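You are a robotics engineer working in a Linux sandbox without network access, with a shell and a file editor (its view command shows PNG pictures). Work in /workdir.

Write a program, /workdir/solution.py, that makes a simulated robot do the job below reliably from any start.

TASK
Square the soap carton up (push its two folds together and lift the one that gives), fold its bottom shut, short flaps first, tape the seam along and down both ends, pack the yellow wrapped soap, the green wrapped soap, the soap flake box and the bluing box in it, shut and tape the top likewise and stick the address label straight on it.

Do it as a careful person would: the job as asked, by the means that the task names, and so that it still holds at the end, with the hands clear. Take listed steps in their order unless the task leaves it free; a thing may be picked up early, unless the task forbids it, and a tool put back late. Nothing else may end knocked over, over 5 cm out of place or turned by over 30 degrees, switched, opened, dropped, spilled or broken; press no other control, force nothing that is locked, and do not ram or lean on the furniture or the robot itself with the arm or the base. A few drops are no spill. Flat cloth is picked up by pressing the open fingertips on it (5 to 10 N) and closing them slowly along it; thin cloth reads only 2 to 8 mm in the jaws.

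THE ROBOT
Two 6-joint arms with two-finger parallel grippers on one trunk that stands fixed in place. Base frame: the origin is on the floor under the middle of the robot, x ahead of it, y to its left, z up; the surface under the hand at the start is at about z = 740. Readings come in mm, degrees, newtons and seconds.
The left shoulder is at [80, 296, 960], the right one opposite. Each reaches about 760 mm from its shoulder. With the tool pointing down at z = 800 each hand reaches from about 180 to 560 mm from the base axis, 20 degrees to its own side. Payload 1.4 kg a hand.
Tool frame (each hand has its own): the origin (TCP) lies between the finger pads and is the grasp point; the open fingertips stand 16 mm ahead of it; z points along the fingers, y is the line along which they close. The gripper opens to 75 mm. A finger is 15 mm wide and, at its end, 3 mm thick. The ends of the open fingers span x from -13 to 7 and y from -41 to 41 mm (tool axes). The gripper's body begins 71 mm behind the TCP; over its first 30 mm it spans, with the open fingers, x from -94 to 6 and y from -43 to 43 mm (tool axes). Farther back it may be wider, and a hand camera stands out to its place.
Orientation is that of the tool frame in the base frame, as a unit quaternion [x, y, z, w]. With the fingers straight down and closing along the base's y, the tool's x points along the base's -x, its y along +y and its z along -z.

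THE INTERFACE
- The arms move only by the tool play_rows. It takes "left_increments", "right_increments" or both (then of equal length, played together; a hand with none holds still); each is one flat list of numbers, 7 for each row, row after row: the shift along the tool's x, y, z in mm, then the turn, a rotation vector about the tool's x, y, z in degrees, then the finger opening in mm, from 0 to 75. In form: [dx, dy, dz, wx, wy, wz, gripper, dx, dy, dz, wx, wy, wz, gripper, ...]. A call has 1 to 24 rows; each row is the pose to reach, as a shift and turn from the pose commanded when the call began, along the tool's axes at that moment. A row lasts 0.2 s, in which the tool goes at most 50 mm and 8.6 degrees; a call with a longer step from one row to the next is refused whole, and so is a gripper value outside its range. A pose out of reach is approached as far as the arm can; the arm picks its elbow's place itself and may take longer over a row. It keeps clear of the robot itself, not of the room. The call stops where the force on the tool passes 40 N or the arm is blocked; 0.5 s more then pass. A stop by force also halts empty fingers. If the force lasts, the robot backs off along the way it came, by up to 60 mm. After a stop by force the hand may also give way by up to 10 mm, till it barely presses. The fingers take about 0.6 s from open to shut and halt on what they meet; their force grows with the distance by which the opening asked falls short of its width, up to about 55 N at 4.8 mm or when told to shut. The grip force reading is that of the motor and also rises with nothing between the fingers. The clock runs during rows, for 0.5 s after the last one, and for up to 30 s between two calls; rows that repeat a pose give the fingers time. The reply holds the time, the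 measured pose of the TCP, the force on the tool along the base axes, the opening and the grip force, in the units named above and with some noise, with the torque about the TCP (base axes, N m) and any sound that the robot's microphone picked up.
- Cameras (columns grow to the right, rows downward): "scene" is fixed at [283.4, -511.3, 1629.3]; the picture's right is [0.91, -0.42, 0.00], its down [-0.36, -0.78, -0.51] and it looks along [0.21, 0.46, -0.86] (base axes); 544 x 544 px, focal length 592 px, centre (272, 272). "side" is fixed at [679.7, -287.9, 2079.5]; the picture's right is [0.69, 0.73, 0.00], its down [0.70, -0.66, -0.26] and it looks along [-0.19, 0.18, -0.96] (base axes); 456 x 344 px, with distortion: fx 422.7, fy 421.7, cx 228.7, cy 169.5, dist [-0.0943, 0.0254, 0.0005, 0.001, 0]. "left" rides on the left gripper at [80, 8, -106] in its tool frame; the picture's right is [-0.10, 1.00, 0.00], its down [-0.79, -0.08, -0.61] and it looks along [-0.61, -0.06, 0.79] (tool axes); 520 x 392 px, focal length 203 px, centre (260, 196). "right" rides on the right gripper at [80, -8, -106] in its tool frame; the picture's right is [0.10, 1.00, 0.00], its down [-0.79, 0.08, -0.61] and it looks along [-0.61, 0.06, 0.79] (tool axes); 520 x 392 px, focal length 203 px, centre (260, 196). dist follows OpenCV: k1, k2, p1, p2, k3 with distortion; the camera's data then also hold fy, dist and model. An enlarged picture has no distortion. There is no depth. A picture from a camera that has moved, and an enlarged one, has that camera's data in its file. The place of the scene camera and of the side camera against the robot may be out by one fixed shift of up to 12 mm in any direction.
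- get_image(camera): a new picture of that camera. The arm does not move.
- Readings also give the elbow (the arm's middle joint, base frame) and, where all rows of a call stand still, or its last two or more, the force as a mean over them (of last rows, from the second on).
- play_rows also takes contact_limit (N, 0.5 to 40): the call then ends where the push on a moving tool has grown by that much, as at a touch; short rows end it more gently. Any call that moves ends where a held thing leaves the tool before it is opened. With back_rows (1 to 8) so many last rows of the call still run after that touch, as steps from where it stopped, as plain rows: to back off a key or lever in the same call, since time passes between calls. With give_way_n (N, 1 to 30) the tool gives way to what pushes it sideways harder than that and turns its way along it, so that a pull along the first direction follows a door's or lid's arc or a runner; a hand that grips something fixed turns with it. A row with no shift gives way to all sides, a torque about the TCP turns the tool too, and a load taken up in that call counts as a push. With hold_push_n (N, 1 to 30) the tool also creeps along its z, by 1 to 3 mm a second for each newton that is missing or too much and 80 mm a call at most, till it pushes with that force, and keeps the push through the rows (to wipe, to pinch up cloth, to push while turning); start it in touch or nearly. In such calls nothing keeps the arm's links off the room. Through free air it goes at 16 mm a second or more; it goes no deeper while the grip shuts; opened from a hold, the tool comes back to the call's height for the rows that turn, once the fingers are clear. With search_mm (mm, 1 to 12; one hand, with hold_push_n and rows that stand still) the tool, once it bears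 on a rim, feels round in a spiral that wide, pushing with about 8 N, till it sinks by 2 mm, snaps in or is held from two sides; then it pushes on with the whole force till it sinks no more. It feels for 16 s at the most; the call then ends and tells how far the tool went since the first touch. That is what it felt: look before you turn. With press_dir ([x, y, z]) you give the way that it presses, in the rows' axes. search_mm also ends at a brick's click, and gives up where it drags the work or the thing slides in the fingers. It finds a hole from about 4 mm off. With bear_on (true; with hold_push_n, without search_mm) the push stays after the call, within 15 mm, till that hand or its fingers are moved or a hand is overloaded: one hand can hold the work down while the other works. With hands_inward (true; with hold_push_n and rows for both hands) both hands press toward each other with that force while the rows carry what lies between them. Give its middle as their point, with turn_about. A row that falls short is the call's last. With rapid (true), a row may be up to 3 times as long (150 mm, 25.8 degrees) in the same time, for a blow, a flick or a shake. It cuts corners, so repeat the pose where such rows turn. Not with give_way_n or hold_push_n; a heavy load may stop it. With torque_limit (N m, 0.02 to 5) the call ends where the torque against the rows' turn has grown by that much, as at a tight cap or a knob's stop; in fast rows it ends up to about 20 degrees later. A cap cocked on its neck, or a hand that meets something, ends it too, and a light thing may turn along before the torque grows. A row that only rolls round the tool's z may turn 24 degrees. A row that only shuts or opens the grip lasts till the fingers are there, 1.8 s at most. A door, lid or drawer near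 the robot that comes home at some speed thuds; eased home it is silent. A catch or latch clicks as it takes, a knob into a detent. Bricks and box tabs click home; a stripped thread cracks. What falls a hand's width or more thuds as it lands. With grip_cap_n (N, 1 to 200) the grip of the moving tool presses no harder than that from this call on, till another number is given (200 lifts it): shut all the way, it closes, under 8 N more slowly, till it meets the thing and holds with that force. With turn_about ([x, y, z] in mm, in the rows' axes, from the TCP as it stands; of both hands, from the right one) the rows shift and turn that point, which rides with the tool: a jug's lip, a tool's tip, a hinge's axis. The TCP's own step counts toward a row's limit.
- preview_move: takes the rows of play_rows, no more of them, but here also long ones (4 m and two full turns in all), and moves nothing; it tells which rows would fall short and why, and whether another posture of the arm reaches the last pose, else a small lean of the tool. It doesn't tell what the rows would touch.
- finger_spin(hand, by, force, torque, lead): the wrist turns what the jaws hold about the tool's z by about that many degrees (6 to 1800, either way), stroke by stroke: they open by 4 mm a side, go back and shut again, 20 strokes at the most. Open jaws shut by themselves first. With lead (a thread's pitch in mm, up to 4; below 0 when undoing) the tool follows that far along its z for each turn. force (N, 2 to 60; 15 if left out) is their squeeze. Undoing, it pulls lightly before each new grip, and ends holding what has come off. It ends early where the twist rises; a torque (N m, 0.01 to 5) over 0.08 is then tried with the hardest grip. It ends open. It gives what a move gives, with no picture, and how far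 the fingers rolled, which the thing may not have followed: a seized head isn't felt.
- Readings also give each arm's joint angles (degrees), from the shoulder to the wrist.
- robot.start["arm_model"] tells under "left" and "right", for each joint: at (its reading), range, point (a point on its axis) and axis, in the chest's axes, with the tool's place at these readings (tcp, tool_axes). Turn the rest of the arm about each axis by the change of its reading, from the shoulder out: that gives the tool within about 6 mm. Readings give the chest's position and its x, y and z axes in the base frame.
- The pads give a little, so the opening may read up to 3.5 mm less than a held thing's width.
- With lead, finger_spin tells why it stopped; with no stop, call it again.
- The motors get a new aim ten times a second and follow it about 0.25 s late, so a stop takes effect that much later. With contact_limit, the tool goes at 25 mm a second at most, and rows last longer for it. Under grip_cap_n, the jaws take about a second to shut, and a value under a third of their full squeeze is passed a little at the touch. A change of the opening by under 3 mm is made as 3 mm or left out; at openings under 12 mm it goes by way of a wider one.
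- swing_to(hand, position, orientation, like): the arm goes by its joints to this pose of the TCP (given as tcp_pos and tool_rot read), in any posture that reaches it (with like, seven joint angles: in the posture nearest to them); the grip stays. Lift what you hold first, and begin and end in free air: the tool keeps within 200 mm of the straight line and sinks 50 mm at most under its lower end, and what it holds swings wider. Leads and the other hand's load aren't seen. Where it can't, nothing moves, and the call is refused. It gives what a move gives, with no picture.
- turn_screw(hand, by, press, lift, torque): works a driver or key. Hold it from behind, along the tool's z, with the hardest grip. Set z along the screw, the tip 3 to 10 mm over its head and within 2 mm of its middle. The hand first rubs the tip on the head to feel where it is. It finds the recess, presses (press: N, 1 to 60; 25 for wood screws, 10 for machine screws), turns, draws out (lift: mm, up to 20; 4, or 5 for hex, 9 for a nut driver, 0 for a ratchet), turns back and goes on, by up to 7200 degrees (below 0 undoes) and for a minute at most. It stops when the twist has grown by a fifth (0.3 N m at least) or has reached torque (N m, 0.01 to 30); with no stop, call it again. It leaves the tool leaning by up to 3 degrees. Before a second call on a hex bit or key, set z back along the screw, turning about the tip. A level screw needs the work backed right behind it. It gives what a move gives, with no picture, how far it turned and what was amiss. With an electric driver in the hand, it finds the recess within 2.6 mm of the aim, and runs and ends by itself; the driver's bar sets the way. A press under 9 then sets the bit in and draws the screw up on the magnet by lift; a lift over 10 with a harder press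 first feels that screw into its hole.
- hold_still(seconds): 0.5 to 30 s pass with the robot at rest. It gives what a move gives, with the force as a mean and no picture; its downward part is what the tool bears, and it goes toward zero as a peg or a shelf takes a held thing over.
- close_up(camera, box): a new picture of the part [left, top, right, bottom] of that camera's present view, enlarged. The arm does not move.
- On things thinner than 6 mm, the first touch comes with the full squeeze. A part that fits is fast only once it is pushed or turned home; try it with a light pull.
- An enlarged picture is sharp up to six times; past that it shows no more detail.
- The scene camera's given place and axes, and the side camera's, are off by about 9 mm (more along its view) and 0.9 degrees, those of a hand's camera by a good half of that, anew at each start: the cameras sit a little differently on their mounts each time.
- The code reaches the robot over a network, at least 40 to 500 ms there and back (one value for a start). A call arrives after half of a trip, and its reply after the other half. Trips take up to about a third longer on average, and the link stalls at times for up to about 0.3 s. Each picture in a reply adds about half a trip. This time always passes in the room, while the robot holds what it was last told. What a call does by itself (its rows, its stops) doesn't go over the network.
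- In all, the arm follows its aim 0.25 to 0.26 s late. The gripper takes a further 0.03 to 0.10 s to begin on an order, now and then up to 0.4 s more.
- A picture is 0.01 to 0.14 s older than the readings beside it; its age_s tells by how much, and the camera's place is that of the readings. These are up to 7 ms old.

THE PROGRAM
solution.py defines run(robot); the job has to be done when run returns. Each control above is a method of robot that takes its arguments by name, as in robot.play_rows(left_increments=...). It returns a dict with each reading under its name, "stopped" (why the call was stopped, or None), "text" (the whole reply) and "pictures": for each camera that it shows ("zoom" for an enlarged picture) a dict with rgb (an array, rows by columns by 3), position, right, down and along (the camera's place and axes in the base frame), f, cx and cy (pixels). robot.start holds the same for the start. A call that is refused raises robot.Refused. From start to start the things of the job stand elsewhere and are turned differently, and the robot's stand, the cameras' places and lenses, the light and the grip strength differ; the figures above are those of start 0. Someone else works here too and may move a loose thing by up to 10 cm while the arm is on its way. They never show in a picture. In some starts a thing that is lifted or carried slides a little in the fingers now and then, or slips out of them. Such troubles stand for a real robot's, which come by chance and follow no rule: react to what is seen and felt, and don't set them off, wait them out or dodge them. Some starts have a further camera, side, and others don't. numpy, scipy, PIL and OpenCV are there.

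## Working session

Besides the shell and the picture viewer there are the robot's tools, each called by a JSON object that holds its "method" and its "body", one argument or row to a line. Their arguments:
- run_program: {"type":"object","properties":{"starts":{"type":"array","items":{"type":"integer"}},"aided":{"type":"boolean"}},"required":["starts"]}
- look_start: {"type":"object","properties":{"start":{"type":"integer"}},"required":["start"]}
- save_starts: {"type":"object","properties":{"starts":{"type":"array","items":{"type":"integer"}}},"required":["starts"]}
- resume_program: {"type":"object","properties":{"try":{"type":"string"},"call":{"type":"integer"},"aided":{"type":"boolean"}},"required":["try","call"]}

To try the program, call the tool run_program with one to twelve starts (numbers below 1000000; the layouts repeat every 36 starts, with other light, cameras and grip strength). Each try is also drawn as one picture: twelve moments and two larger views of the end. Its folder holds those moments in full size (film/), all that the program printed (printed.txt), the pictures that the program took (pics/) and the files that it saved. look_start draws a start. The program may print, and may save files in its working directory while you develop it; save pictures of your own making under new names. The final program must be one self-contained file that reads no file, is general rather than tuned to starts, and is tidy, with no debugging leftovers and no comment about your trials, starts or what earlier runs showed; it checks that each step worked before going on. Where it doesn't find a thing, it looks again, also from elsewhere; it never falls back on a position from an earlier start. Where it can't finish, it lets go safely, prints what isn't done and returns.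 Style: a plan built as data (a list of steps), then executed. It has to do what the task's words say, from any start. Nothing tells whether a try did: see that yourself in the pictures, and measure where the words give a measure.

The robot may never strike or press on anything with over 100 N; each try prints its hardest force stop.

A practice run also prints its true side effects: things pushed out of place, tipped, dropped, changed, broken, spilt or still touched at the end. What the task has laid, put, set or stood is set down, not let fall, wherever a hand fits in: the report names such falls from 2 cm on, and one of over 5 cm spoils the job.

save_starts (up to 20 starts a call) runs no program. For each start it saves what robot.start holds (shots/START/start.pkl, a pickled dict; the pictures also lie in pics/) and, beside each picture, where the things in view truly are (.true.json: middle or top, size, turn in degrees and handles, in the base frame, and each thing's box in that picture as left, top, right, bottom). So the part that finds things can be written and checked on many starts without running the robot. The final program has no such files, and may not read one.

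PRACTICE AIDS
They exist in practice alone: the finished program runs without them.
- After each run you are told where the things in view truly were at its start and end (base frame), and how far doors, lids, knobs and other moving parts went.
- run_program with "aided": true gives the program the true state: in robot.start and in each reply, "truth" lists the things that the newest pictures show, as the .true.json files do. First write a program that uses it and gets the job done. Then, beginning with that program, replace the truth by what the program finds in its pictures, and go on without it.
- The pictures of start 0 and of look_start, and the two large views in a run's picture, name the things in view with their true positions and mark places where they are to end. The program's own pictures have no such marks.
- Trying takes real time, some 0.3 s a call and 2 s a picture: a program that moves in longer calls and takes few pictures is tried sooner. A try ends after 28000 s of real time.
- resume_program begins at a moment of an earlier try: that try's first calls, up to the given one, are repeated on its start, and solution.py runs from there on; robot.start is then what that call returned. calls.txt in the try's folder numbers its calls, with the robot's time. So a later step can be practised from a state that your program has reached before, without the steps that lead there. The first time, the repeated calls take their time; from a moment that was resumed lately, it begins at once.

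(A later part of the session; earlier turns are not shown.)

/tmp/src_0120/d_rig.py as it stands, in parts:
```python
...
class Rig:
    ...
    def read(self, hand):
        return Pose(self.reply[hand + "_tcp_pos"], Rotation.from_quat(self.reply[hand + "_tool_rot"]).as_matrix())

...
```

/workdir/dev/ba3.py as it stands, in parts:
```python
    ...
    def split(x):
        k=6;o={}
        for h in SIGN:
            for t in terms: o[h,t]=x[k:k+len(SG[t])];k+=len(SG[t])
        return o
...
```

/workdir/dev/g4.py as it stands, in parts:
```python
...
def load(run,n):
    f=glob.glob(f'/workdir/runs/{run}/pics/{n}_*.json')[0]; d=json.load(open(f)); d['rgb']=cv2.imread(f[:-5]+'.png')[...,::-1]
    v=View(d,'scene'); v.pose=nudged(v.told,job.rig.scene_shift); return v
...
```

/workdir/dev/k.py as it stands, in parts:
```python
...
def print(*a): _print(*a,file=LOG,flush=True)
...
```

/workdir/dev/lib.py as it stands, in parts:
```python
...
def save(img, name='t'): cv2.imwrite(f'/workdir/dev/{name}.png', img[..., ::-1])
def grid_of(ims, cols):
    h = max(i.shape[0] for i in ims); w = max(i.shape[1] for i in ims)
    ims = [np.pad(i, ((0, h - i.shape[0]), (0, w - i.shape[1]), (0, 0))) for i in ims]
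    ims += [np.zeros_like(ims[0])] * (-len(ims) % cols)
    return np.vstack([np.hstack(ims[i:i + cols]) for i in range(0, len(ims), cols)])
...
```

```bash
cd /workdir && W=260 dev/lg 074 134 "--- 10 " | grep -v "^ 35\|^ 72" | sed -n 1,62p
```

```text
--- 10 tape the bottom
 shift gun [232 10 0 0 0 0 0] 0.0 [69.7 30 ]
 v0348_thing m=0.60 sr [473.2 -621 769 ] moved 2 0.0 red tape gun err [1.3 0.3 0 ] -1.1 tilt 0
 v0365_thing m=0.53 sr [469.5 -614 769 ] moved 2 0.0 red tape gun err [1.1 -1.3 0 ] 0.9 tilt 0
 v0372_carton m=0.28 slr [405.2 -180.5 876.5] 34.0 moved 2 0.0 err [0.6 -1.9 0.5] -0.2 TRUE [404.6 -178.6 876 ] yaw 34.2 top [0 0 -100] walls 90.0 {'bb': 42, 'fb': 42, 'lb': 102, 'rb': 102}
 LAG l 90 F 16.6 press_flaps_shut
 pressed l t=380 p [355.8 -104.8 943.2] err [31.5 -41.5 65.1] [-12.5 -9.6 -0.4] F [0.9 -1.1 16.5] op 54.4 room 43
 pressed r t=380 p [347.4 -690.3 836.6] err [-1.4 0.4 -2.2] [0.2 0.3 -0.1] F [0.1 0.3 -1.7] op 51.8 room 22
 v0379_carton m=0.24 slr [403.8 -179 876.5] 34.4 moved 2 0.4 err [-0.8 -0.4 0.5] 0.2 TRUE [404.6 -178.6 876 ] yaw 34.2 top [0 0 -100] walls 90.0 {'bb': 91, 'fb': 91, 'lb': 102, 'rb': 102}
 far hold [60 40 40 -60] 0.0
 v0389_thing m=0.60 sr [468 -614.7 769 ] moved 2 0.4 red tape gun err [-0.5 -1.9 0 ] 0.5 tilt 0
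 gun ready t=410 [1.1 -167.4 -47.7] op 22.0 gun err [4.6 -1.3 0.6] TRUE [404.6 -178.6 876 ] yaw 34.2
 LAG l 68 F 14.5 run_tape
 gun wall t=413 [-0.5 -133.8 -56.6] op 22.0 
 gun over t=417 [-9.5 -83.3 8.9] op 22.0 rr 
 LAG l 91 F 14.8 run_tape
 gun down t=421 [-3.9 -99.5 6.6] op 22.0 rrr 
 gun mid t=423 [-2.2 -19.8 6.7] op 22.0 rrrr gun err [5.9 -2.2 -3.1] TRUE [404.6 -178.6 876 ] yaw 34.2
 LAG l 65 F 10.9 run_tape
 gun end t=434 [4.3 110.8 10.7] op 22.0 rrrrrrr 
 gun drop t=437 [-3.9 150.4 -10.5] op 22.0 rrrrrrrr 
 gun off t=439 [1.4 140 -15.5] op 22.0 rrrrrrrr 
 LAG l 66 F 10.1 run_tape
 gun wall2 t=441 [-10.1 122.9 -16.2] op 22.0 rrrrrrrr 
 gun half t=442 [-5.9 124.2 -41.7] op 22.0 rrrrrrrrr 
 gun bottom t=444 [-4.5 123.9 -61.5] op 22.0 rrrrrrrrr gun err [4.2 -13.4 2.6] TRUE [404.6 -178.9 876 ] yaw 34.2
 LAG l 60 F 9.4 run_tape
 gun c0 t=445 [1.6 145.7 -66.7] op 22.0 rrrrrrrrr gun err [6.2 -9 5.1] TRUE [404.2 -178.9 876 ] yaw 34.2
 gun c1 t=447 [1.1 160.3 -58.6] op 22.0 rrrrrrrrr gun err [7.3 -11.6 5 ] TRUE [404.2 -178.9 876 ] yaw 34.2
 gun c2 t=449 [1.1 160 -58.2] op 22.0 rrrrrrrrr gun err [7.3 -11.7 4.4] TRUE [400.4 -173 876 ] yaw 35.8
STOP ['heard: snap', 'stops so far: 1', 'stopped in row 14 (right hand): the arm was blocked; the commanded pose is now the measured one']
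 LAG r 75 F 1.7 run_tape
TROUBLE tape the bottom stopped: stopped in row 14 (right hand): the arm was blocked; the commanded pose is now the measured one [('tape', 2540), ('run_tape', 2508), ('go', 633), ('follow', 615)]
 l t=454 p [411.3 -36.1 943.6] err [-59.2 24.5 -60.9] [7.8 22.5 -0.2] F [2.1 -0.3 0.1] op 0.0 room -29
 r t=454 p [384.4 -153.8 1140.4] err [0 0 0] [0 0 0] F [1.1 0.1 -1.3] op 22.0 room 32
 v0481_carton m=0.28 slr [403 -176 876.5] 35.7 moved 3 1.3 err [-0.8 -4.3 0.5] -0.5 TRUE [403.8 -171.7 876 ] yaw 36.2 top [0 0 -100] walls 90.0 {'bb': 91, 'fb': 91, 'ft': 1, 'lb': 102, 'rb': 102}
 v0486_carton m=0.27 slr [406 -171.5 876.5] 37.6 moved 5 1.9 err [2.2 0.2 0.5] 1.4 TRUE [403.8 -171.7 876 ] yaw 36.2 top [0 0 -100] walls 90.0 {'bb': 91, 'fb': 91, 'ft': 1, 'lb': 102, 'rb': 102}
 LAG l 78 F 15.6 press_flaps_shut
 pressed l t=494 p [334.3 -83.8 944.7] err [14.3 -25.9 65.6] [-9 -6 0.4] F [-2.3 3.4 15 ] op 54.7 room 43
 pressed r t=494 p [252.4 -352.5 952.6] err [-2.6 2.5 0.6] [0.7 0.9 -0.1] F [-0.4 -1.9 0.8] op 51.8 room 19
 v0493_carton m=0.27 slr [405.2 -172.2 876.5] 37.9 moved 1 0.3 err [1.5 -0.5 0.5] 1.7 TRUE [403.8 -171.7 876 ] yaw 36.2 top [0 0 -100] walls 90.0 {'bb': 91, 'fb': 91, 'ft': 1, 'lb': 102, 'rb': 102}
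 far hold [60 40 40 -60] 0.0
 v0503_thing m=0.60 sr [467.2 -620.5 769 ] moved 6 0.8 red tape gun err [-3.3 -3.1 0 ] -0.3 tilt 0
 gun ready t=522 [0.3 -165.9 -49.2] op 22.0 rrrrrrrrrs gun err [3.9 -1.1 4.3] TRUE [404 -172 876] yaw 36.2
 LAG l 60 F 13.8 run_tape
 gun wall t=526 [0.2 -133.3 -56.2] op 22.0 rrrrrrrrrs 
 gun over t=530 [-5.5 -86.8 12.4] op 22.0 r 
 LAG l 80 F 16.1 run_tape
 gun down t=533 [1.5 -103.3 10.4] op 22.0 r 
 gun mid t=535 [0.3 -21.8 10.8] op 22.0 rrr gun err [5.1 -1.9 0.5] TRUE [404 -172 876] yaw 36.2
 LAG l 65 F 7.2 run_tape
 gun end t=547 [3.9 111.9 14.3] op 22.0 rrrrrr 
 gun drop t=550 [-4.2 152 -6 ] op 22.0 rrrrrr 
 gun off t=551 [-0 140.7 -11.2] op 22.0 rrrrrr 
 LAG l 67 F 6.0 run_tape
 gun wall2 t=553 [-11.8 118.9 -9.9] op 22.0 rrrrrrr 
 gun half t=554 [-7.7 119.5 -35.9] op 22.0 rrrrrrrr 
 gun bottom t=556 [-7.4 120.1 -57 ] op 22.0 rrrrrrrr gun err [3.5 -10.5 5 ] TRUE [413.1 -176.1 876 ] yaw 39.9
 LAG l 60 F 6.5 run_tape
 gun c0 t=557 [2.4 145.9 -60.5] op 22.0 rrrrrrrr gun err [5.7 -7 7.7] TRUE [413.1 -176.1 876 ] yaw 39.9
 gun c1 t=559 [0.4 162.2 -54 ] op 22.0 rrrrrrrr gun err [6.8 -10.2 7.5] TRUE [413.1 -176.1 876 ] yaw 39.9
 gun c2 t=561 [0.3 162.7 -54.3] op 22.0 rrrrrrrr gun err [6.8 -10.3 7.4] TRUE [413.3 -176.3 876 ] yaw 39.9
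```

```bash
cd /workdir && cat dev/lib.py; W=260 dev/lg 074 134 "--- 19 " | grep -v "^ 35\|^ 72" | grep "carton\|tape\|TROUBLE\|STOP\|gun \(wall\|mid\|end\|half\|bottom\|cut\|over\)\|---" | cut -c1-230 | head -52
```

```text
import glob, os
os.chdir('/workdir/dev')
for f in sorted(glob.glob('/workdir/src/[a-y]_*.py')) + ['/workdir/dev/dbg.py']:
    exec(compile(open(f).read(), f, 'exec'))
os.chdir('/workdir')
def log(*a): print(*a, flush=True)
def save(img, name='t'): cv2.imwrite(f'/workdir/dev/{name}.png', img[..., ::-1])
def grid_of(ims, cols):
    h = max(i.shape[0] for i in ims); w = max(i.shape[1] for i in ims)
    ims = [np.pad(i, ((0, h - i.shape[0]), (0, w - i.shape[1]), (0, 0))) for i in ims]
    ims += [np.zeros_like(ims[0])] * (-len(ims) % cols)
    return np.vstack([np.hstack(ims[i:i + cols]) for i in range(0, len(ims), cols)])
def why(stances,obstacles=[]):
    for i,s in enumerate(stances):
        for h,p in s.poses.items():
            q=inverse(h,p); B=hand_balls(h,p,s.openings.get(h,0),q)
            c=clearances(B,s.work+[TABLE_TOP]); d=clearances(B,list(obstacles)+s.others+ROBOT); n=len(FINGER_BALLS)*2
            print('   ',i,h[0],np.round(q).astype(int),'finger %.0f body %.0f(%d) obst %.0f(%d)'%(c[20:n].min(),c[n:].min(),c[n:].argmin(),d.min(),d.argmin()-n),'strain %.1f'%strain(s,list(obstacles)).max())
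def ck(run, what):
    """the job as it was after a step of a run"""
    for l in open('/workdir/runs/%s/log.txt' % run):
        if l.startswith('DONE') and what in l:
            t = float(l.split(' t=')[1].split()[0]); m = os.path.getmtime('/workdir/runs/%s/log.txt' % run)
            c = [f for f in glob.glob('/workdir/dev/ck/*.pkl') if abs(float(os.path.basename(f).split('_')[0]) - t) < 0.06 and os.path.getmtime(f) < m + 1]
            return pload(max(c, key=os.path.getmtime))[1]
def pics_of(run):
    import json
    for f in sorted(glob.glob('/workdir/runs/%s/pics/*.png' % run)):
        d = json.load(open(f[:-4] + '.json')); d['rgb'] = cv2.imread(f)[..., ::-1].copy(); yield os.path.basename(f)[:-4], d
def survey_views(run, count=13):
    """calibrated views of a run's survey, from its pictures alone"""
    R = type('R', (), {})(); R.start = pickle.load(open('/workdir/shots/0/start.pkl', 'rb')); rig = Rig(R); V = []; last = {}
    for name, d in list(pics_of(run)):
        cam = name.split('_')[1]
        if name.startswith('000') or len(V) >= count: continue
        v = View(d, cam)
        if cam in HANDS: v.joints = inverse(cam, v.told @ rig.nominal_mounts[cam].inv())
        V.append(v)
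    k = -1
    for v in V:
        if v.camera == 'left': k += 1
        kk = k + 1 if v.camera == 'scene' else k
        v.mask_out(np.vstack([np.vstack([hand_balls(h, forward(h, SURVEY[h][kk]), 75, vec(*SURVEY[h][kk])), placed(arm_frames(h, vec(*SURVEY[h][kk]))[0], UPPER_BALLS)]) for h in HANDS]))
    c = calibrate(V, rig.nominal_mounts); W = level_grid(np.arange(330, 640, 10.), np.arange(-450, 250, 10.), TABLE)
    for cam in CAMERAS:
        cast = np.median(np.vstack([chroma(v.sample(v.rgb, W))[v.sees(W)] for v in V if v.camera == cam]), 0) - WOOD
        for v in V:
            if v.camera == cam: v.cast = cast
    return V, c
def plot(job, extra=(), k=0.6):
    """top view: x up, y to the left"""
    im = np.full((int(800 * k), int(1300 * k), 3), 255, np.uint8)
    px = lambda P: np.round(np.c_[(500 - P[:, 1]) * k, (900 - P[:, 0]) * k]).astype(np.int32)
    def blk(b, c, t=1): cv2.polylines(im, [cv2.convexHull(px(b.corners()))], True, c, t)
    T = job.table; cv2.polylines(im, [px(np.array([(T.near, -800), (T.near, T.left), (900, T.left)]))], False, (120, 80, 0), 2)
    for b in (job.zone or []): blk(b, (170, 220, 170))
    for b in job.clutter + ROBOT: blk(b, (150, 150, 150))
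    for n, bs in job.things().items():
        for b in bs: blk(b, {'y': (200, 200, 0), 'g': (0, 150, 0), 's': (255, 100, 200), 'b': (0, 0, 255), 'c': (150, 90, 30), 'f': (0, 0, 0)}[n[0]] if n != 'gun' else (255, 0, 0), 2 if n != 'carton' else 1)
    for b in extra: blk(b, (0, 200, 200))
    return im
--- 19 tape the top
 v1034_carton m=0.26 slr [419 -201 792.2] 38.0 moved 3 0.6 err [0.8 0.6 0.2] 0.6 TRUE [418.2 -201.6 792 ] yaw 37.4 top [0 0 100] walls 89.9 {'bb': 90, 'bt': 40, 'ft': 36, 'lb': 97, 'lt': 105, 'rb': 90, 'rt': 86}
 v1041_carton m=0.25 slr [422 -204.8 792.2] 34.9 moved 5 3.1 err [1 -5 0.2] -0.9 TRUE [421 -199.7 792 ] yaw 35.8 top [0 0 100] walls 89.9 {'bb': 90, 'bt': 89, 'ft': 37, 'lb': 97, 'lt': 105, 'rt': 90}
 v1047_thing m=0.60 sr [471 -622.7 769 ] moved 4 0.0 red tape gun err [-2.4 -2.2 0 ] 0.7 tilt 0
 LAG l 67 F 10.1 run_tape
 gun wall t=1072 [-0.4 -128.8 -58.8] op 22.0 rrrrrrrrsr 
 gun over t=1076 [-4.6 -84.9 13.4] op 22.0 
 LAG l 97 F 11.7 run_tape
 gun mid t=1081 [0.3 -22.7 11.8] op 22.0 s gun err [3.2 -1.5 0.4] TRUE [421 -199.8 792 ] yaw 35.8
 LAG l 93 F 9.5 run_tape
 gun end t=1094 [1.3 110.5 14.8] op 22.0 s 
 LAG l 90 F 9.6 run_tape
 gun wall2 t=1100 [-10.8 130.3 -11.1] op 22.0 sr 
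 gun half t=1101 [-6.6 132.3 -37 ] op 22.0 srr 
 gun bottom t=1103 [-5.4 132.5 -56.3] op 22.0 srrsr gun err [2.5 -9.1 5.4] TRUE [421 -199.8 792 ] yaw 35.8
 LAG l 77 F 7.5 run_tape
 gun cut t=1112 [-0.6 60.9 66 ] op 22.0 srrsrs gun err [6.9 -5.9 0.3] TRUE [417.7 -198.5 792 ] yaw 37.4
 v1135_carton m=0.17 slr [417.5 -201.2 792.2] 37.0 moved 6 2.0 err [-0.3 -2.7 0.2] -0.5 TRUE [417.8 -198.5 792 ] yaw 37.4 top [0 0 100] walls 90.0 {'bb': 90, 'bt': 52, 'ft': 38, 'lb': 97, 'lt': 105, 'rb': 90, 'rt': 87}
 v1143_carton m=0.17 slr [417.5 -201.2 792.2] 37.0 moved 6 2.0 err [-0.3 -2.7 0.2] -0.5 TRUE [417.8 -198.5 792 ] yaw 37.4 top [0 0 100] walls 90.0 {'bb': 90, 'bt': 52, 'ft': 38, 'lb': 97, 'lt': 105, 'rb': 90, 'rt': 87}
 tape s [3 3 3 -29 -99 -99 -99 -99 -99 -99 -99 -99] l [17 33 40 139 61 46 10 8 -99 -99 63 54] r [1 0 0 0 1 0 -1 0 -99 -99 -99 -99]
TROUBLE tape the top the tape does not run the whole way [('tape', 2546)]
 v1153_carton m=0.18 slr [416.8 -201.2 792.2] 38.0 moved 1 1.0 err [-1.1 -2.7 0.2] 0.5 TRUE [417.8 -198.5 792 ] yaw 37.4 top [0 0 100] walls 90.0 {'bb': 90, 'bt': 52, 'ft': 38, 'lb': 97, 'lt': 105, 'rb': 90, 'rt': 87}
 v1161_carton m=0.23 slr [420.5 -200.5 792.2] 38.9 moved 4 1.0 err [2.9 -2 0.2] 1.5 TRUE [417.6 -198.5 792 ] yaw 37.4 top [0 0 100] walls 90.0 {'bb': 90, 'bt': 52, 'fb': 90, 'ft': 38, 'lb': 97, 'lt': 105, 'rt': 87}
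 v1168_carton m=0.24 slr [420.5 -199.2 792.2] 38.8 moved 1 0.1 err [2.9 -0.7 0.2] 1.4 TRUE [417.6 -198.5 792 ] yaw 37.4 top [0 0 100] walls 90.0 {'bb': 90, 'bt': 83, 'fb': 90, 'ft': 34, 'lb': 97, 'lt': 105, 'rt': 89}
 v1177_thing m=0.60 sr [470.2 -622.7 769 ] moved 1 0.5 red tape gun err [-1.3 -2.1 0 ] 0.2 tilt 0
 LAG l 70 F 11.6 run_tape
 gun wall t=1204 [-0.6 -131.7 -59.5] op 22.0 srrsrsr 
 gun over t=1208 [-0.7 -125.8 13.3] op 22.0 
 LAG l 98 F 12.8 run_tape
 gun mid t=1214 [2.4 -23.1 11.7] op 22.0 s gun err [3.5 -1.5 0.3] TRUE [417.6 -198.5 792 ] yaw 37.4
 LAG l 90 F 9.8 run_tape
 gun end t=1226 [3.2 111.3 15.3] op 22.0 s 
 LAG l 88 F 7.5 run_tape
 gun wall2 t=1232 [-12.8 126.5 -11.5] op 22.0 s 
 gun half t=1233 [-5.3 127.9 -37.9] op 22.0 s 
 gun bottom t=1235 [-5.4 127.9 -58.1] op 22.0 sr gun err [1.6 -9.7 6.4] TRUE [418.1 -200.4 792 ] yaw 38.3
 LAG l 72 F 5.7 run_tape
 gun cut t=1244 [0.1 61 68.5] op 22.0 srs gun err [5.3 -5.6 1.5] TRUE [417.3 -200.8 792 ] yaw 38.3
 v1265_carton m=0.17 slr [416 -203 792.2] 38.8 moved 6 0.0 err [-1.5 -2.2 0.2] 0.6 TRUE [417.5 -200.8 792 ] yaw 38.3 top [0 0 100] walls 90.0 {'bb': 90, 'bt': 52, 'ft': 38, 'lb': 97, 'lt': 105, 'rb': 90, 'rt': 87}
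 tape s [1 1 3 -22 -99 -99 -99 -99 -99 -99 -99 -99] l [12 33 38 136 57 46 6 7 -99 -99 59 56] r [0 0 0 1 0 0 1 1 -99 -99 -99 -99]
TROUBLE tape the top the tape does not run the whole way [('tape', 2546)]
 v1274_carton m=0.20 slr [416.8 -203 792.2] 38.5 moved 1 0.3 err [-0.7 -2.2 0.2] 0.3 TRUE [417.5 -200.8 792 ] yaw 38.3 top [0 0 100] walls 90.0 {'bb': 90, 'bt': 52, 'ft': 38, 'lb': 97, 'lt': 105, 'rb': 90, 'rt': 87}
 v1281_carton m=0.21 slr [419.8 -204.5 792.2] 38.8 moved 3 0.3 err [2.5 -3.7 0.2] 0.6 TRUE [417.3 -200.8 792 ] yaw 38.3 top [0 0 100] walls 90.0 {'bb': 90, 'bt': 52, 'fb': 90, 'ft': 38, 'lb': 97, 'lt': 105, 'rt': 87}
 v1291_carton m=0.27 slr [419.8 -197.2 792.2] 39.4 moved 7 0.6 err [2.5 3.2 0.2] 1.1 TRUE [417.3 -200.5 792 ] yaw 38.3 top [0 0 100] walls 90.0 {'bb': 90, 'bt': 84, 'fb': 90, 'ft': 36, 'lb': 97, 'lt': 105, 'rt': 89}
 v1300_thing m=0.60 sr [474.7 -625 769 ] moved 5 0.0 red tape gun err [-0.7 -1.1 0 ] 0.2 tilt 0
 LAG l 71 F 12.5 run_tape
 gun wall t=1324 [-1.6 -134.9 -58 ] op 22.0 srsr 
 gun over t=1328 [-0.9 -115.7 15.2] op 22.0 
 LAG l 99 F 14.0 run_tape
 gun mid t=1333 [-2.1 -18.1 8.3] op 22.0 s gun err [3.8 -1.4 -3.1] TRUE [417.3 -200.5 792 ] yaw 38.3
 LAG l 90 F 8.5 run_tape
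 gun end t=1345 [4.5 112.3 12.7] op 22.0 s 
```

```bash
cd /workdir && for s in runs/07[34]_*; do echo -n "$s "; grep -A1 -B3 "^  pressed l" $s/log.txt | grep "carton m" | grep -o "{'[bf][bt]': [0-9-]*, .*}$" | python3 -c "
import sys
for l in sys.stdin:
    d=eval(l[l.rindex('{'):]); print((d.get('fb'),d.get('bb')) if 'lt' not in d else ('T',d.get('ft'),d.get('bt')), end=' ')
print()"; done; W=260 dev/lg 074 131 "--- 13 " | grep -v "^ 35\|^ 72\|^ put l" | cut -c1-250 | head -70
```

```text
runs/073_start109 (42, 43) ('T', 39, 40) ('T', 90, 90) 
runs/073_start116 
runs/073_start117 (42, 42) ('T', 38, 40) 
runs/073_start118 (43, 43) ('T', 40, 39) 
runs/073_start119 (42, 43) ('T', 38, 39) ('T', 90, 90) ('T', 90, 90) 
runs/073_start120 (42, 42) ('T', 39, 40) 
runs/073_start121 (42, 42) ('T', 41, 39) 
runs/073_start122 (42, 42) ('T', 40, 39) ('T', 40, 39) 
runs/074_start123 (42, 42) ('T', 37, 40) 
runs/074_start124 (42, 42) ('T', 38, 39) ('T', 53, 53) ('T', 53, 53) 
runs/074_start125 (42, 42) ('T', 37, 40) 
runs/074_start126 (42, 42) ('T', 36, 38) 
runs/074_start127 (42, 43) (54, 52) (54, 52) (54, 52) 
runs/074_start128 (42, 43) (54, 53) (54, 53) (54, 53) 
runs/074_start129 (42, 43) ('T', 38, 39) 
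runs/074_start130 (42, 43) ('T', 38, 39) 
runs/074_start131 (42, 42) 
runs/074_start132 (42, 42) 
runs/074_start133 (42, 42) ('T', 40, 39) 
runs/074_start134 (42, 42) (91, 91) (91, 91) ('T', 36, 40) ('T', 38, 52) ('T', 38, 52) ('T', 38, 52) 
--- 13 pack the green wrapped soap
 v0688_thing m=0.89 sl [422.5 75.2 759 ] moved 1 0.8 wrapped soap err [0.5 1.5 0 ] 0.2 tilt 0
 put r t=712 p [448.8 -169.4 970.9] err [1.1 -2.2 -1.9] [-0.2 -0.3 -0.4] F [0.8 0.7 -1 ] op 52.8 room 25
 v0716_carton m=0.29 slr [414.2 -179.5 792.2] 36.0 moved 1 0.5 err [-0.2 -2.8 0.2] 0.6 TRUE [414.5 -176.7 792 ] yaw 35.4 top [0 0 100] walls 89.6 {'fb': 90, 'ft': 1, 'lb': 99}
 v0726_thing m=0.75 sr [328 73.2 759 ] moved 5 0.2 wrapped soap err [0.1 2.5 0 ] -0.6 tilt 0
 put r t=750 p [406 -225.2 768.8] err [-2.9 -1.4 -1.2] [-0.1 0 -0.2] F [1 0.2 1.7] op 43.8 room 47
 v0755_thing m=0.91 sr [398.9 -220.8 766 ] moved 4 0.0 wrapped soap err [0.1 -5.8 0 ] -0.4 tilt 3
DONE 13 pack the green wrapped soap call 378 t=758.5 real 1027 cpu 139
--- 14 pack the soap flake box
 v0765_thing m=0.79 sl [481 149 759] moved 2 0.0 soap flake box err [1.2 0.9 0 ] -0.4 tilt 0
 put r t=784 p [405.8 -227.3 971.5] err [-0.1 -2.1 -0.4] [0 -0.6 -0.3] F [0.1 1 -0.5] op 52.8 room 9
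 v0788_carton m=0.30 slr [415 -179.5 792.2] 36.0 moved 1 0.0 err [0.5 -2.8 0.2] 0.6 TRUE [414.5 -176.7 792 ] yaw 35.4 top [0 0 100] walls 89.6 {'bb': 90, 'lb': 99}
 v0800_thing m=0.66 sr [328.2 74.8 759 ] moved 5 0.7 soap flake box err [-0.7 4 0 ] -1.1 tilt 0
 LAG r 116 F 16.4 put
STOP ['stops so far: 1', 'stopped in row 10 (right hand): the arm was blocked (hand on something outside); the commanded pose is now the measured one']
 LAG r 185 F 4.3 put
TROUBLE pack the soap flake box stopped: stopped in row 10 (right hand): the arm was blocked (hand on something outside); the commanded pose is now the measured one [('pack', 1767), ('put', 1622), ('go', 633), ('follow', 615)]
 l t=826 p [331.8 324.6 996.8] err [2.1 1 0.5] [0.2 -0.4 -0 ] F [0.7 -0.4 0.7] op 73.0 room 15
 r t=826 p [490.2 -135.4 943.1] err [0 0 0] [0 0 0] F [-0.6 -0.2 4.3] op 50.6 room 45
 put r t=842 p [326.2 60.4 789.1] err [1.3 -1.7 29.7] [-0.2 -0.3 -0.1] F [0.6 -0.1 13.5] op 50.8 room 41
 v0855_carton m=0.25 slr [384.2 -223.5 792.2] 35.7 moved 54 0.3 err [1.3 -0.9 0.2] 1.1 TRUE [383 -222.6 792 ] yaw 34.7 top [0 0 100] walls 89.6 {'bb': 90, 'ft': -10, 'rb': 90}
 v0855_carton m=0.25 slr [383.5 -225 792.2] 35.4 moved 2 0.3 err [0.5 -2.4 0.2] 0.8 TRUE [383 -222.6 792 ] yaw 34.7 top [0 0 100] walls 89.6 {'bb': 90, 'ft': -10, 'rb': 90}
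 v0868_thing m=0.69 sr [329.8 77.8 759 ] moved 3 0.7 soap flake box err [-0.2 3 0 ] 0.1 tilt 0
 put r t=896 p [417.6 -214.9 807.8] err [-4.1 -1.3 -2.3] [-0.5 0.5 -0.1] F [-2.9 -1 0.2] op 51.0 room 51
 v0901_thing m=0.80 sr [424.7 -222.5 804 ] moved 1 0.0 soap flake box err [-2.1 -2.1 0 ] 1.1 tilt 3
DONE 14 pack the soap flake box call 456 t=904.0 real 1151 cpu 156
--- 15 pack the bluing box
 v0911_thing m=0.89 sl [585 159.6 756 ] moved 2 1.0 bluing box err [2.1 2.6 0 ] 1.2 tilt 0
 put r t=937 p [418.5 -215.7 976.2] err [1.1 -0.9 2.1] [-0.4 -0.1 -0.2] F [0.7 0.2 -0.5] op 60.1 room 30
 v0941_carton m=0.25 slr [382.8 -225 792.2] 34.8 moved 1 0.6 err [-0.2 -2.4 0.2] 0.2 TRUE [383 -222.6 792 ] yaw 34.7 top [0 0 100] walls 89.6 {'fb': 90, 'ft': -10, 'rb': 90}
 v0950_thing m=0.80 sr [330.2 73.2 756 ] moved 2 0.0 bluing box err [0.3 3.5 0 ] 0.6 tilt 0
 put r t=977 p [373.8 -268.6 810.2] err [-1.2 0.2 -0.9] [-0 -0 -0.1] F [-0.5 -0.6 0 ] op 45.8 room 45
 v0982_thing m=0.85 sr [366.7 -265.5 801 ] moved 3 0.5 bluing box err [-0.7 -4.8 1 ] -0.0 tilt 3
DONE 15 pack the bluing box call 499 t=985.1 real 1228 cpu 167
--- 16 fold the top's short flaps
 crease left [0 25 0 0 15 0 5.4 -0.8 0.2 -37.3] 0.4
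 keep [-10 -12 -90 -6 -26.7 -74.9 -10.6] 1.2
 v0989_carton m=0.27 slr [382.8 -222 792.2] 34.5 moved 3 0.3 err [-0.2 0.6 0.2] -0.1 TRUE [383 -222.6 792 ] yaw 34.7 top [0 0 100] walls 89.6 {'ft': -10, 'lb': 98, 'rb': 90}
 131 l t=997 p [285.5 -151.7 819.1] err [9.5 -23 13.9] [-6 -2.8 -0.1] F [-2.8 1.7 1.9] op 75.0 room 14
 131 r t=997 p [449.7 -339.7 908.5] err [2 -0.4 -3.7] [0.2 -0.1 -0.2] F [3.6 -1.8 0 ] op 0.0 room 17
 131 TRUE [383.7 -224.9 792 ] yaw 35.0 top [0 0 100] walls 89.6 {'bb': 90, 'fb': 90, 'lb': 98, 'lt': 133, 'rt': 1}
 keep48 l t=1002 p [285.1 -153 822.5] err [-2.9 -3.7 3.5] [-1 0.3 -0.2] F [-1.7 1.1 -0.1] op 7.5 room 17
 keep48 r t=1002 p [427.8 -310.3 887.1] err [18.3 -17.6 0.7] [-3.4 -5.2 -1.3] F [1.7 -4.5 4.2] op 0.0 room 15
 keep48 TRUE [384.7 -227.9 792 ] yaw 34.7 top [0 0 100] walls 89.6 {'bb': 90, 'ft': -10, 'lb': 98, 'lt': 172, 'rt': 48}
 keep98 l t=1006 p [285.2 -153 822.5] err [-2.8 -3.7 3.5] [-1.1 0.2 -0.1] F [-3 1.8 0.3] op 7.5 room 17
 keep98 r t=1006 p [420.7 -298.6 850.2] err [8.3 -9.8 12.2] [-1.1 -2.5 -0.9] F [-3.3 -1.8 4.6] op 0.0 room 23
 keep98 TRUE [384.7 -227.6 792 ] yaw 34.7 top [0 0 100] walls 89.6 {'ft': -10, 'lb': 98, 'lt': 172, 'rb': 90, 'rt': 99}
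 kept at 4.6 -6.8
 kept at 2.3 -6.7
 kept l t=1010 p [286.3 -154.3 822.7] err [-1.6 -5.1 3.7] [-1.5 -0.1 -0.1] F [-1.2 2.2 0.5] op 7.5 room 17
 kept r t=1010 p [425.6 -307.6 848.4] err [-11.3 18.1 19.2] [3.7 3.4 -0.5] F [-5.6 4.5 4.2] op 0.0 room 18
 kept TRUE [385.7 -229.6 792 ] yaw 34.2 top [0 0 100] walls 89.6 {'ft': -10, 'lb': 98, 'lt': 172, 'rb': 90, 'rt': 100}
 pinched l t=1010 p [286.3 -154.3 822.7] err [-1.6 -5.1 3.7] [-1.5 -0.1 -0.1] F [-1.2 2.2 0.5] op 7.5 room 17
 pinched r t=1010 p [425.6 -307.6 848.4] err [-11.3 18.1 19.2] [3.7 3.4 -0.5] F [-5.6 4.5 4.2] op 0.0 room 18
 pinched TRUE [385.7 -229.9 792 ] yaw 34.2 top [0 0 100] walls 89.6 {'ft': -10, 'lb': 98, 'lt': 172, 'rb': 90, 'rt': 100}
 v1022_carton m=0.27 slr [385 -233.8 792.2] 34.6 moved 12 0.0 {'left': 105, 'right': 101} err [-0.8 -3.8 0.2] 0.4 TRUE [385.8 -229.9 792 ] yaw 34.2 top [0 0 100] walls 89.6 {'bb': 90, 'fb': 90, 'ft': -10, 'lt': 105, 'rb': 90, 'rt': 100}
DONE 16 fold the top's short flaps call 523 t=1027.7 real 1272 cpu 172
--- 17 fold the top's far long flap
 grip far [20.6 -2.3 -0.8 64.2] 3.0
 v1031_carton m=0.32 slr [388 -232.2 792.2] 33.9 moved 3 0.6 {'far': -12} err [2.2 -2.3 0.2] -0.2 TRUE [385.8 -229.9 792 ] yaw 34.2 top [0 0 100] walls 89.6 {'bb': 90, 'fb': 90, 'ft': -10, 'lt': 105, 'rb': 90, 'rt': 100}
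TROUBLE fold the top's far long flap the fingers missed the far flap [('fold_long_flap', 2261)]
 l t=1039 p [419.7 -96 899.9] err [-3.2 -2.1 -0.4] [-0.3 0.3 -0.7] F [-2.7 2 1.8] op 0.0 room 51
 r t=1039 p [428.1 -309.4 848.7] err [-8.9 16.3 19.4] [3.7 2.9 -0.7] F [-3.1 4.7 4.8] op 0.0 room 18
 v1050_carton m=0.32 slr [394.5 -230.8 792.2] 30.2 moved 7 3.7 err [0.6 -2.3 0.2] 0.2 TRUE [393.9 -228.5 792 ] yaw 30.0 top [0 0 100] walls 89.6 {'bb': 90, 'ft': -12, 'lt': 105, 'rb': 90, 'rt': 59}
 grip far [21.1 -2.6 0.8 66.8] 3.2
 v1057_carton m=0.31 slr [395.2 -230 792.2] 30.2 moved 1 0.0 {'far': -13} err [1.2 -1.5 0.2] 0.2 TRUE [394.1 -228.5 792 ] yaw 30.0 top [0 0 100] walls 89.6 {'bb': 90, 'fb': 90, 'ft': -12, 'lb': 98, 'lt': 105, 'rt': 59}
 LAG l 81 F 16.0 fold_long_flap
 LAG l 107 F 21.8 fold_long_flap
 released l t=1081 p [333.5 -76.6 908.5] err [0.2 -3.6 4.6] [-3 0.2 -0.3] F [3.5 -4.6 -2.4] op 25.7 room 28
 released r t=1081 p [254.1 -355.5 950.4] err [-0.9 -0.5 -1.6] [-0.3 0 0.1] F [0.3 -0.6 0.5] op 0.0 room 26
```

```bash
cd /workdir && ls runs/074_start131/pics/*.png | wc -l; grep -n "" runs/074_start131/calls.txt | sed -n 524,545p | cut -c1-100; ls runs/074_start131/pics/ | grep png | sed -n 1,400p | tr '\n' ' ' | cut -c1-3000 | tail -c 900
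```

```text
225
524:524 1031.6 s play_rows
525:525 1031.8 s close_up
526:526 1032.2 s get_image
527:527 1032.7 s get_image
528:528 1036.3 s play_rows
529:529 1037.5 s play_rows
530:530 1039.2 s play_rows
531:531 1039.6 s close_up
532:532 1040.7 s play_rows
533:533 1041.7 s play_rows
534:534 1043.0 s play_rows
535:535 1045.2 s play_rows
536:536 1050.4 s play_rows
537:537 1050.7 s close_up
538:538 1051.2 s close_up
539:539 1051.6 s get_image
540:540 1057.6 s play_rows
541:541 1057.9 s close_up
542:542 1058.4 s get_image
543:543 1058.8 s close_up
544:544 1062.1 s play_rows
545:545 1063.4 s play_rows
right.png 526_zoom.png 527_zoom.png 545_zoom.png 546_zoom.png 549_zoom.png 550_left.png 551_right.png 554_zoom.png 557_zoom.png 559_zoom.png 562_zoom.png 563_zoom.png 569_zoom.png 570_zoom.png 571_right.png 574_zoom.png 575_left.png 576_right.png 580_zoom.png 586_zoom.png 587_zoom.png 588_right.png 590_zoom.png 591_left.png 592_zoom.png 597_zoom.png 601_zoom.png 605_zoom.png 606_zoom.png 607_left.png 608_zoom.png 609_zoom.png 614_zoom.png 618_zoom.png 619_left.png 620_zoom.png 622_zoom.png 623_left.png 624_zoom.png 626_zoom.png 627_left.png 628_zoom.png 634_zoom.png 637_zoom.png 641_zoom.png 642_zoom.png 643_left.png 644_zoom.png 645_zoom.png 650_zoom.png 651_zoom.png 652_zoom.png 654_zoom.png 655_left.png 656_zoom.png 660_zoom.png 663_zoom.png 667_zoom.png 668_zoom.png 669_left.png 670_zoom.png 673_zoom.png 674_zoom.png 675_zoom.png 676_zoom.png 680_zoom.png 681_zoom.png 682_right.png 
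```

```bash
cd /workdir && python3 - <<'EOF'
import glob, json, cv2, numpy as np
fs=[]
for f in sorted(glob.glob('runs/074_start131/pics/*.json')):
    if 'true' in f: continue
    d=json.load(open(f))
    fs.append((f,d))
print(fs[100][1].keys())
print([ (f.split('/')[-1], d.get('time_s')) for f,d in fs][160:190])
EOF
```

```text
dict_keys(['position', 'right', 'down', 'along', 'f', 'cx', 'cy', 'age_s'])
[('546_zoom.json', None), ('549_zoom.json', None), ('550_left.json', None), ('551_right.json', None), ('554_zoom.json', None), ('557_zoom.json', None), ('559_zoom.json', None), ('562_zoom.json', None), ('563_zoom.json', None), ('569_zoom.json', None), ('570_zoom.json', None), ('571_right.json', None), ('574_zoom.json', None), ('575_left.json', None), ('576_right.json', None), ('580_zoom.json', None), ('586_zoom.json', None), ('587_zoom.json', None), ('588_right.json', None), ('590_zoom.json', None), ('591_left.json', None), ('592_zoom.json', None), ('597_zoom.json', None), ('601_zoom.json', None), ('605_zoom.json', None), ('606_zoom.json', None), ('607_left.json', None), ('608_zoom.json', None), ('609_zoom.json', None), ('614_zoom.json', None)]
```

```bash
cd /workdir && cat >> dev/lib.py <<'EOF'
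def pics_between(run, t0, t1):
    """files of the pictures taken between two times"""
    calls = [l.split() for l in open('/workdir/runs/%s/calls.txt' % run) if l.split()[-1] in ('close_up', 'get_image')]
    fs = [f for f in sorted(glob.glob('/workdir/runs/%s/pics/*.png' % run), key=lambda f: int(os.path.basename(f).split('_')[0])) if not os.path.basename(f).startswith('000')]
    return [(float(c[1]), f) for c, f in zip(calls, fs) if t0 <= float(c[1]) <= t1]
def show(run, t0, t1, cols=3, h=380):
    ims = []
    for t, f in pics_between(run, t0, t1):
        im = cv2.imread(f)[..., ::-1]; im = cv2.resize(im, None, fx=h / im.shape[0], fy=h / im.shape[0], interpolation=cv2.INTER_AREA).copy()
        cv2.putText(im, '%.0f' % t, (4, 16), 0, 0.55, (255, 255, 0), 2); ims.append(im)
    save(grid_of(ims, cols)); print(len(ims))
EOF
python3 -c "
exec(open('/workdir/dev/lib.py').read())
show('074_start131',1031,1040,2,420)"
```

```text
4
```

View /workdir/dev/t.png

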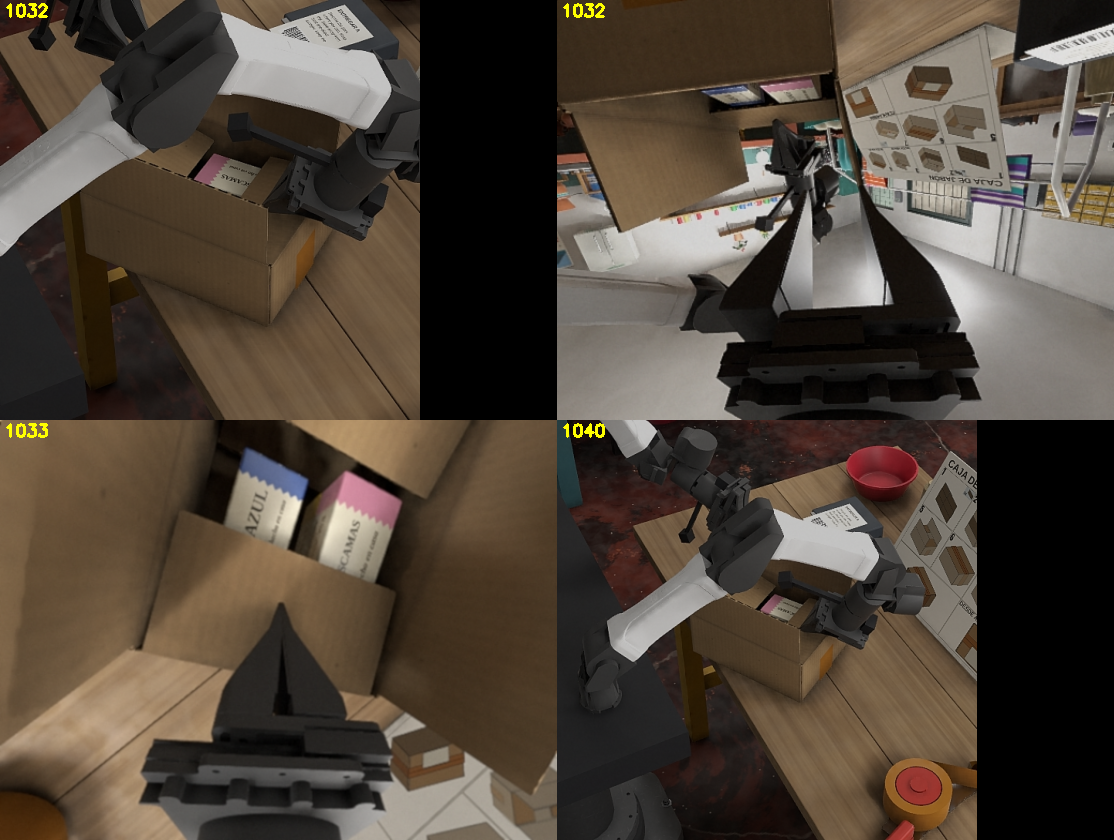

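```bash
cd /workdir && echo 132; W=250 dev/lg 074 132 "--- 11 " | head -14; echo 125; W=250 dev/lg 074 125 "--- 21 " | head -32
```

```text
132
--- 11 turn it upright
 pinch left [52.2 37.3 -18.1] 0.0
 pinch right [57.3 46.1 -18 ] 0.2
STOP ["left hand out of reach, approached as far as the arm can: row 3 (row 3: the arm would meet the robot's body; short by 9.0 mm and 3.0 degrees)"]
TROUBLE turn it upright stopped: left hand out of reach, approached as far as the arm can: row 3 [('turn_upright', 2110), ('carry', 2047), ('approach', 1458), ('travel', 1342), ('travel', 829), ('follow', 615)]
 l t=478 p [299.8 -47.4 851.2] err [0 0 0] [0 0 0] F [0.1 1.2 2.4] op 0.0 room 26
 r t=478 p [496 -313.3 854.7] err [2.5 -1.2 5 ] [0.5 -0.6 -0.2] F [-3.8 2.2 0.9] op 0.0 room 20
 v0488_carton m=0.35 slr [413.5 -171.2 876.5] 37.1 moved 1 0.9 err [-0.2 -0.5 0.5] -0.7 TRUE [413.7 -170.7 876 ] yaw 37.7 top [0 0 -100] walls 88.8 {'bb': 91, 'fb': 91, 'ft': 1, 'lb': 102, 'rb': 102}
 pinch left [52.3 37.4 -18.1] 0.0
 pinch right [57.3 46.1 -18 ] 0.2
STOP ["left hand out of reach, approached as far as the arm can: row 3 (row 3: the arm would meet the robot's body; short by 10.0 mm and 3.0 degrees)"]
TROUBLE turn it upright stopped: left hand out of reach, approached as far as the arm can: row 3 [('turn_upright', 2110), ('carry', 2047), ('approach', 1458), ('travel', 1342), ('travel', 829), ('follow', 615)]
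 l t=498 p [303.7 -45.4 850.9] err [0 0 0] [0 0 0] F [0.8 -1 1.6] op 0.0 room 28
 r t=498 p [493 -313.7 854.9] err [0.9 -0.4 5.2] [0.5 -0.9 -0.2] F [-3.8 1.6 0.4] op 0.0 room 22
125
--- 21 stick the label on
 label False [26.4 5.9 2.2] 0.9
 label True [3.4 0 1.1] 0.1
 v1083_thing m=0.81 sl [612.2 -33 815 ] moved 1 0.0 address label err [0.9 0.8 0 ] -0.4 tilt 0
STOP ['stops so far: 1, the hardest at 40 N', 'stopped in row 1 (left hand): the force on the tool passed its limit at 40 N (the readings are from after the stop); the commanded pose is now the measured one']
TROUBLE stick the label on stopped: stopped in row 1 (left hand): the force on the tool passed its limit at 40 N (the readings are from after the stop); the commanded pose is now the measured one [('stick_label', 2623), ('take_label', 2608), ('set_gr
 l t=1091 p [561.4 -15.6 831.4] err [0 0 0] [0 0 0] F [2.2 -1.7 0.3] op 0.2 room 23
 r t=1091 p [328.9 -653.5 836.9] err [-3.1 1 -7.2] [0 1 0] F [-0.9 0.1 0.2] op 51.9 room 32
 v1103_carton m=0.29 slr [421 -176 792.2] 37.2 moved 1 0.3 err [0.3 0.8 0.2] -0.2 TRUE [420.7 -176.8 792 ] yaw 37.4 top [0 0 100] walls 90.4 {'bb': 90, 'bt': 90, 'ft': 90, 'lb': 98, 'lt': 105, 'rt': 90}
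 label False [26.1 5.9 2 ] 0.8
 label True [3.4 0 1.1] 0.1
 v1113_thing m=0.38 sl [611.5 -32.2 815 ] moved 1 0.5 address label err [73.7 -13.4 19 ] 9.2 tilt 42
 searched label 0.27945699287779063
 label False [25.9 4.8 2 ] 0.7
 label True [3.4 0 1.1] 0.1
 v1148_thing m=0.38 sl [611.8 -34 815 ] moved 1 1.1 address label err [66 -51 28] -35.7 tilt 54
 searched label 0.3693853971645568
 label False [26.7 5.3 2.2] 1.0
 label True [3.4 0 1.1] 0.1
 v1181_thing m=0.39 sl [611.8 -34 815 ] moved 1 0.5 address label err [75.4 -76.2 75 ] -24.7 tilt 180
 searched label 0.39253748643511555
TROUBLE stick the label on the label does not stay in place [('stick_label', 2623), ('take_label', 2603)]
 l t=1206 p [356.5 92.1 989 ] err [-0.5 -0.7 -2.4] [0.2 0.2 -0.2] F [3.6 -0.7 0.5] op 75.0 room 9
 r t=1206 p [357.1 -90.3 983.3] err [0.1 2.5 -8.1] [0.5 1.9 -0.3] F [3.2 0.4 -0.1] op 74.8 room 12
 v1221_carton m=0.27 slr [421 -176.8 792.2] 37.5 moved 1 0.3 err [0.3 0 0.2] 0.1 TRUE [420.7 -176.8 792 ] yaw 37.4 top [0 0 100] walls 90.4 {'bb': 90, 'bt': 90, 'fb': 90, 'ft': 90, 'lb': 98, 'lt': 105, 'rt': 90}
 label False [25.9 5.4 2.3] 0.7
 label True [3.4 0 1.1] 0.1
 v1231_thing m=0.39 sl [612 -32 815] moved 2 0.0 address label err [75.6 -74.2 75 ] -25.4 tilt 180
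 searched label 0.31189479061893166
 label False [28.2 4.6 2.3] 1.5
 label True [3.4 0 1.1] 0.1
 v1263_thing m=0.39 sl [611.2 -34.2 815 ] moved 2 0.5 address label err [74.9 -76.5 75 ] -24.3 tilt 180
```

```bash
cd /workdir && sed -n 1450,1464p solution.py; grep -n "ROBOT" src/b_shape.py src/a_base.py; sed -n 20,68p src/b_shape.py
```

```text
    rough = max(angles, key=lambda a: score(a, 2.1) * (1.5 if abs(a - carton.upper[flap]) < 13 else 1))
    return max(rough + np.arange(-2, 3.0), key=lambda a: score(a, 1.2))


def approach(job, plan, grips, *flaps):
    """Takes hands to the start that plan() gives with its moves, again if the carton has moved meanwhile."""
    for _ in range(3):
        start, moves = plan()
        job.travel(start, grips, rest=1)
        if see_carton(job, *flaps) < 11:
            if any(job.rig.aim[h].gap(start[h])[0] > 10 for h in start):
                job.travel(start, grips, rest=1)
            return moves
    raise Trouble("the carton does not stay in place")

src/b_shape.py:66:ROBOT = [Block(Pose((45, 0, 825)), (250, 880, 66)), Block(Pose((-30, 0, 1200)), (70, 70, 700)),


def span(frame, xs, ys, zs):
    """The block between these bounds along the axes of a frame."""
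    return Block(frame @ Pose(np.mean([xs, ys, zs], axis=1)), np.ptp([xs, ys, zs], axis=1))


FINGER_SECTIONS = ((12.5, 3, -9), (5, 4, -16), (-4, 6, -25), (-14, 8, -34), (-25, 13, -45), (-38, 19, -60), (-54, 26, -94))
FINGER_BALLS = np.array([[x, thick - r, z, r] for z, thick, back in FINGER_SECTIONS for r in [max(3.5, thick / 2)]
                         for x in np.linspace(8 - r, back + r, 2 + int((8 - back) / (2 * r + 12)))])
BODY_BALLS = np.array([[x, y, -75, 14] for x in (-80, -55, -30, -5) for y in (-30, 0, 30)]
                      + [[-44, 0, z, 31] for z in (-105, -135, -170)]
                      + [[-80, 0, -100, 15], [88, 0, -121, 19]] + [[x, 0, -122, 6] for x in range(0, 70, 11)], float)
WRIST_BALLS = np.array([[0, 0, 0, 38], [0, 0, 40, 34], [-50, 0, 74, 34], [0, 0, 74, 34]], float)
ARM_BALLS = np.array([[-60, 0, z, 36] for z in (60, 110, 160, 205)] + [[0, 0, 0, 48]], float)
UPPER_BALLS = np.array([[0, 0, z, 46] for z in range(0, 264, 44)], float)
NOTHING = np.zeros((0, 4))


def placed(pose, balls):
    return np.column_stack([pose(balls[:, :3]), balls[:, 3]])


@functools.lru_cache(maxsize=None)
def gripper_balls(opening):
    finger = FINGER_BALLS + (0, opening / 2, 0, 0)
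    return np.vstack([np.stack([finger, finger * (1, -1, 1, 1)], 1).reshape(-1, 4), BODY_BALLS])


def hand_balls(hand, pose, opening, q):
    """Balls (centre, radius) that cover fingers, gripper, camera and forearm; the fingertips come first."""
    _, fore, wrist, _ = arm_frames(hand, q)
    return np.vstack([placed(pose, gripper_balls(opening)), placed(wrist, WRIST_BALLS), placed(fore, ARM_BALLS)])


def clearances(balls, blocks):
    """For each ball, its distance from the nearest of the blocks."""
    places, axes, sizes = (np.array(v) for v in zip(*[(b.pose.p, b.pose.R, b.size) for b in blocks]))
    excess = np.abs((balls[:, :3] - places[:, None]) @ axes) - sizes[:, None] / 2
    return (np.sqrt((np.maximum(excess, 0) ** 2).sum(2)) + np.minimum(excess.max(2), 0)).min(0) - balls[:, 3]


def balls_apart(a, b):
    return (cdist(a[:, :3], b[:, :3]) - b[:, 3]).min(1) - a[:, 3]


ROBOT = [Block(Pose((45, 0, 825)), (250, 880, 66)), Block(Pose((-30, 0, 1200)), (70, 70, 700)),
         Block(Pose((65, 300, 930)), (100, 100, 150)), Block(Pose((65, -300, 930)), (100, 100, 150))]
TABLE_TOP = Block(Pose((600, 0, TABLE - 50)), (800, 2000, 100))
```

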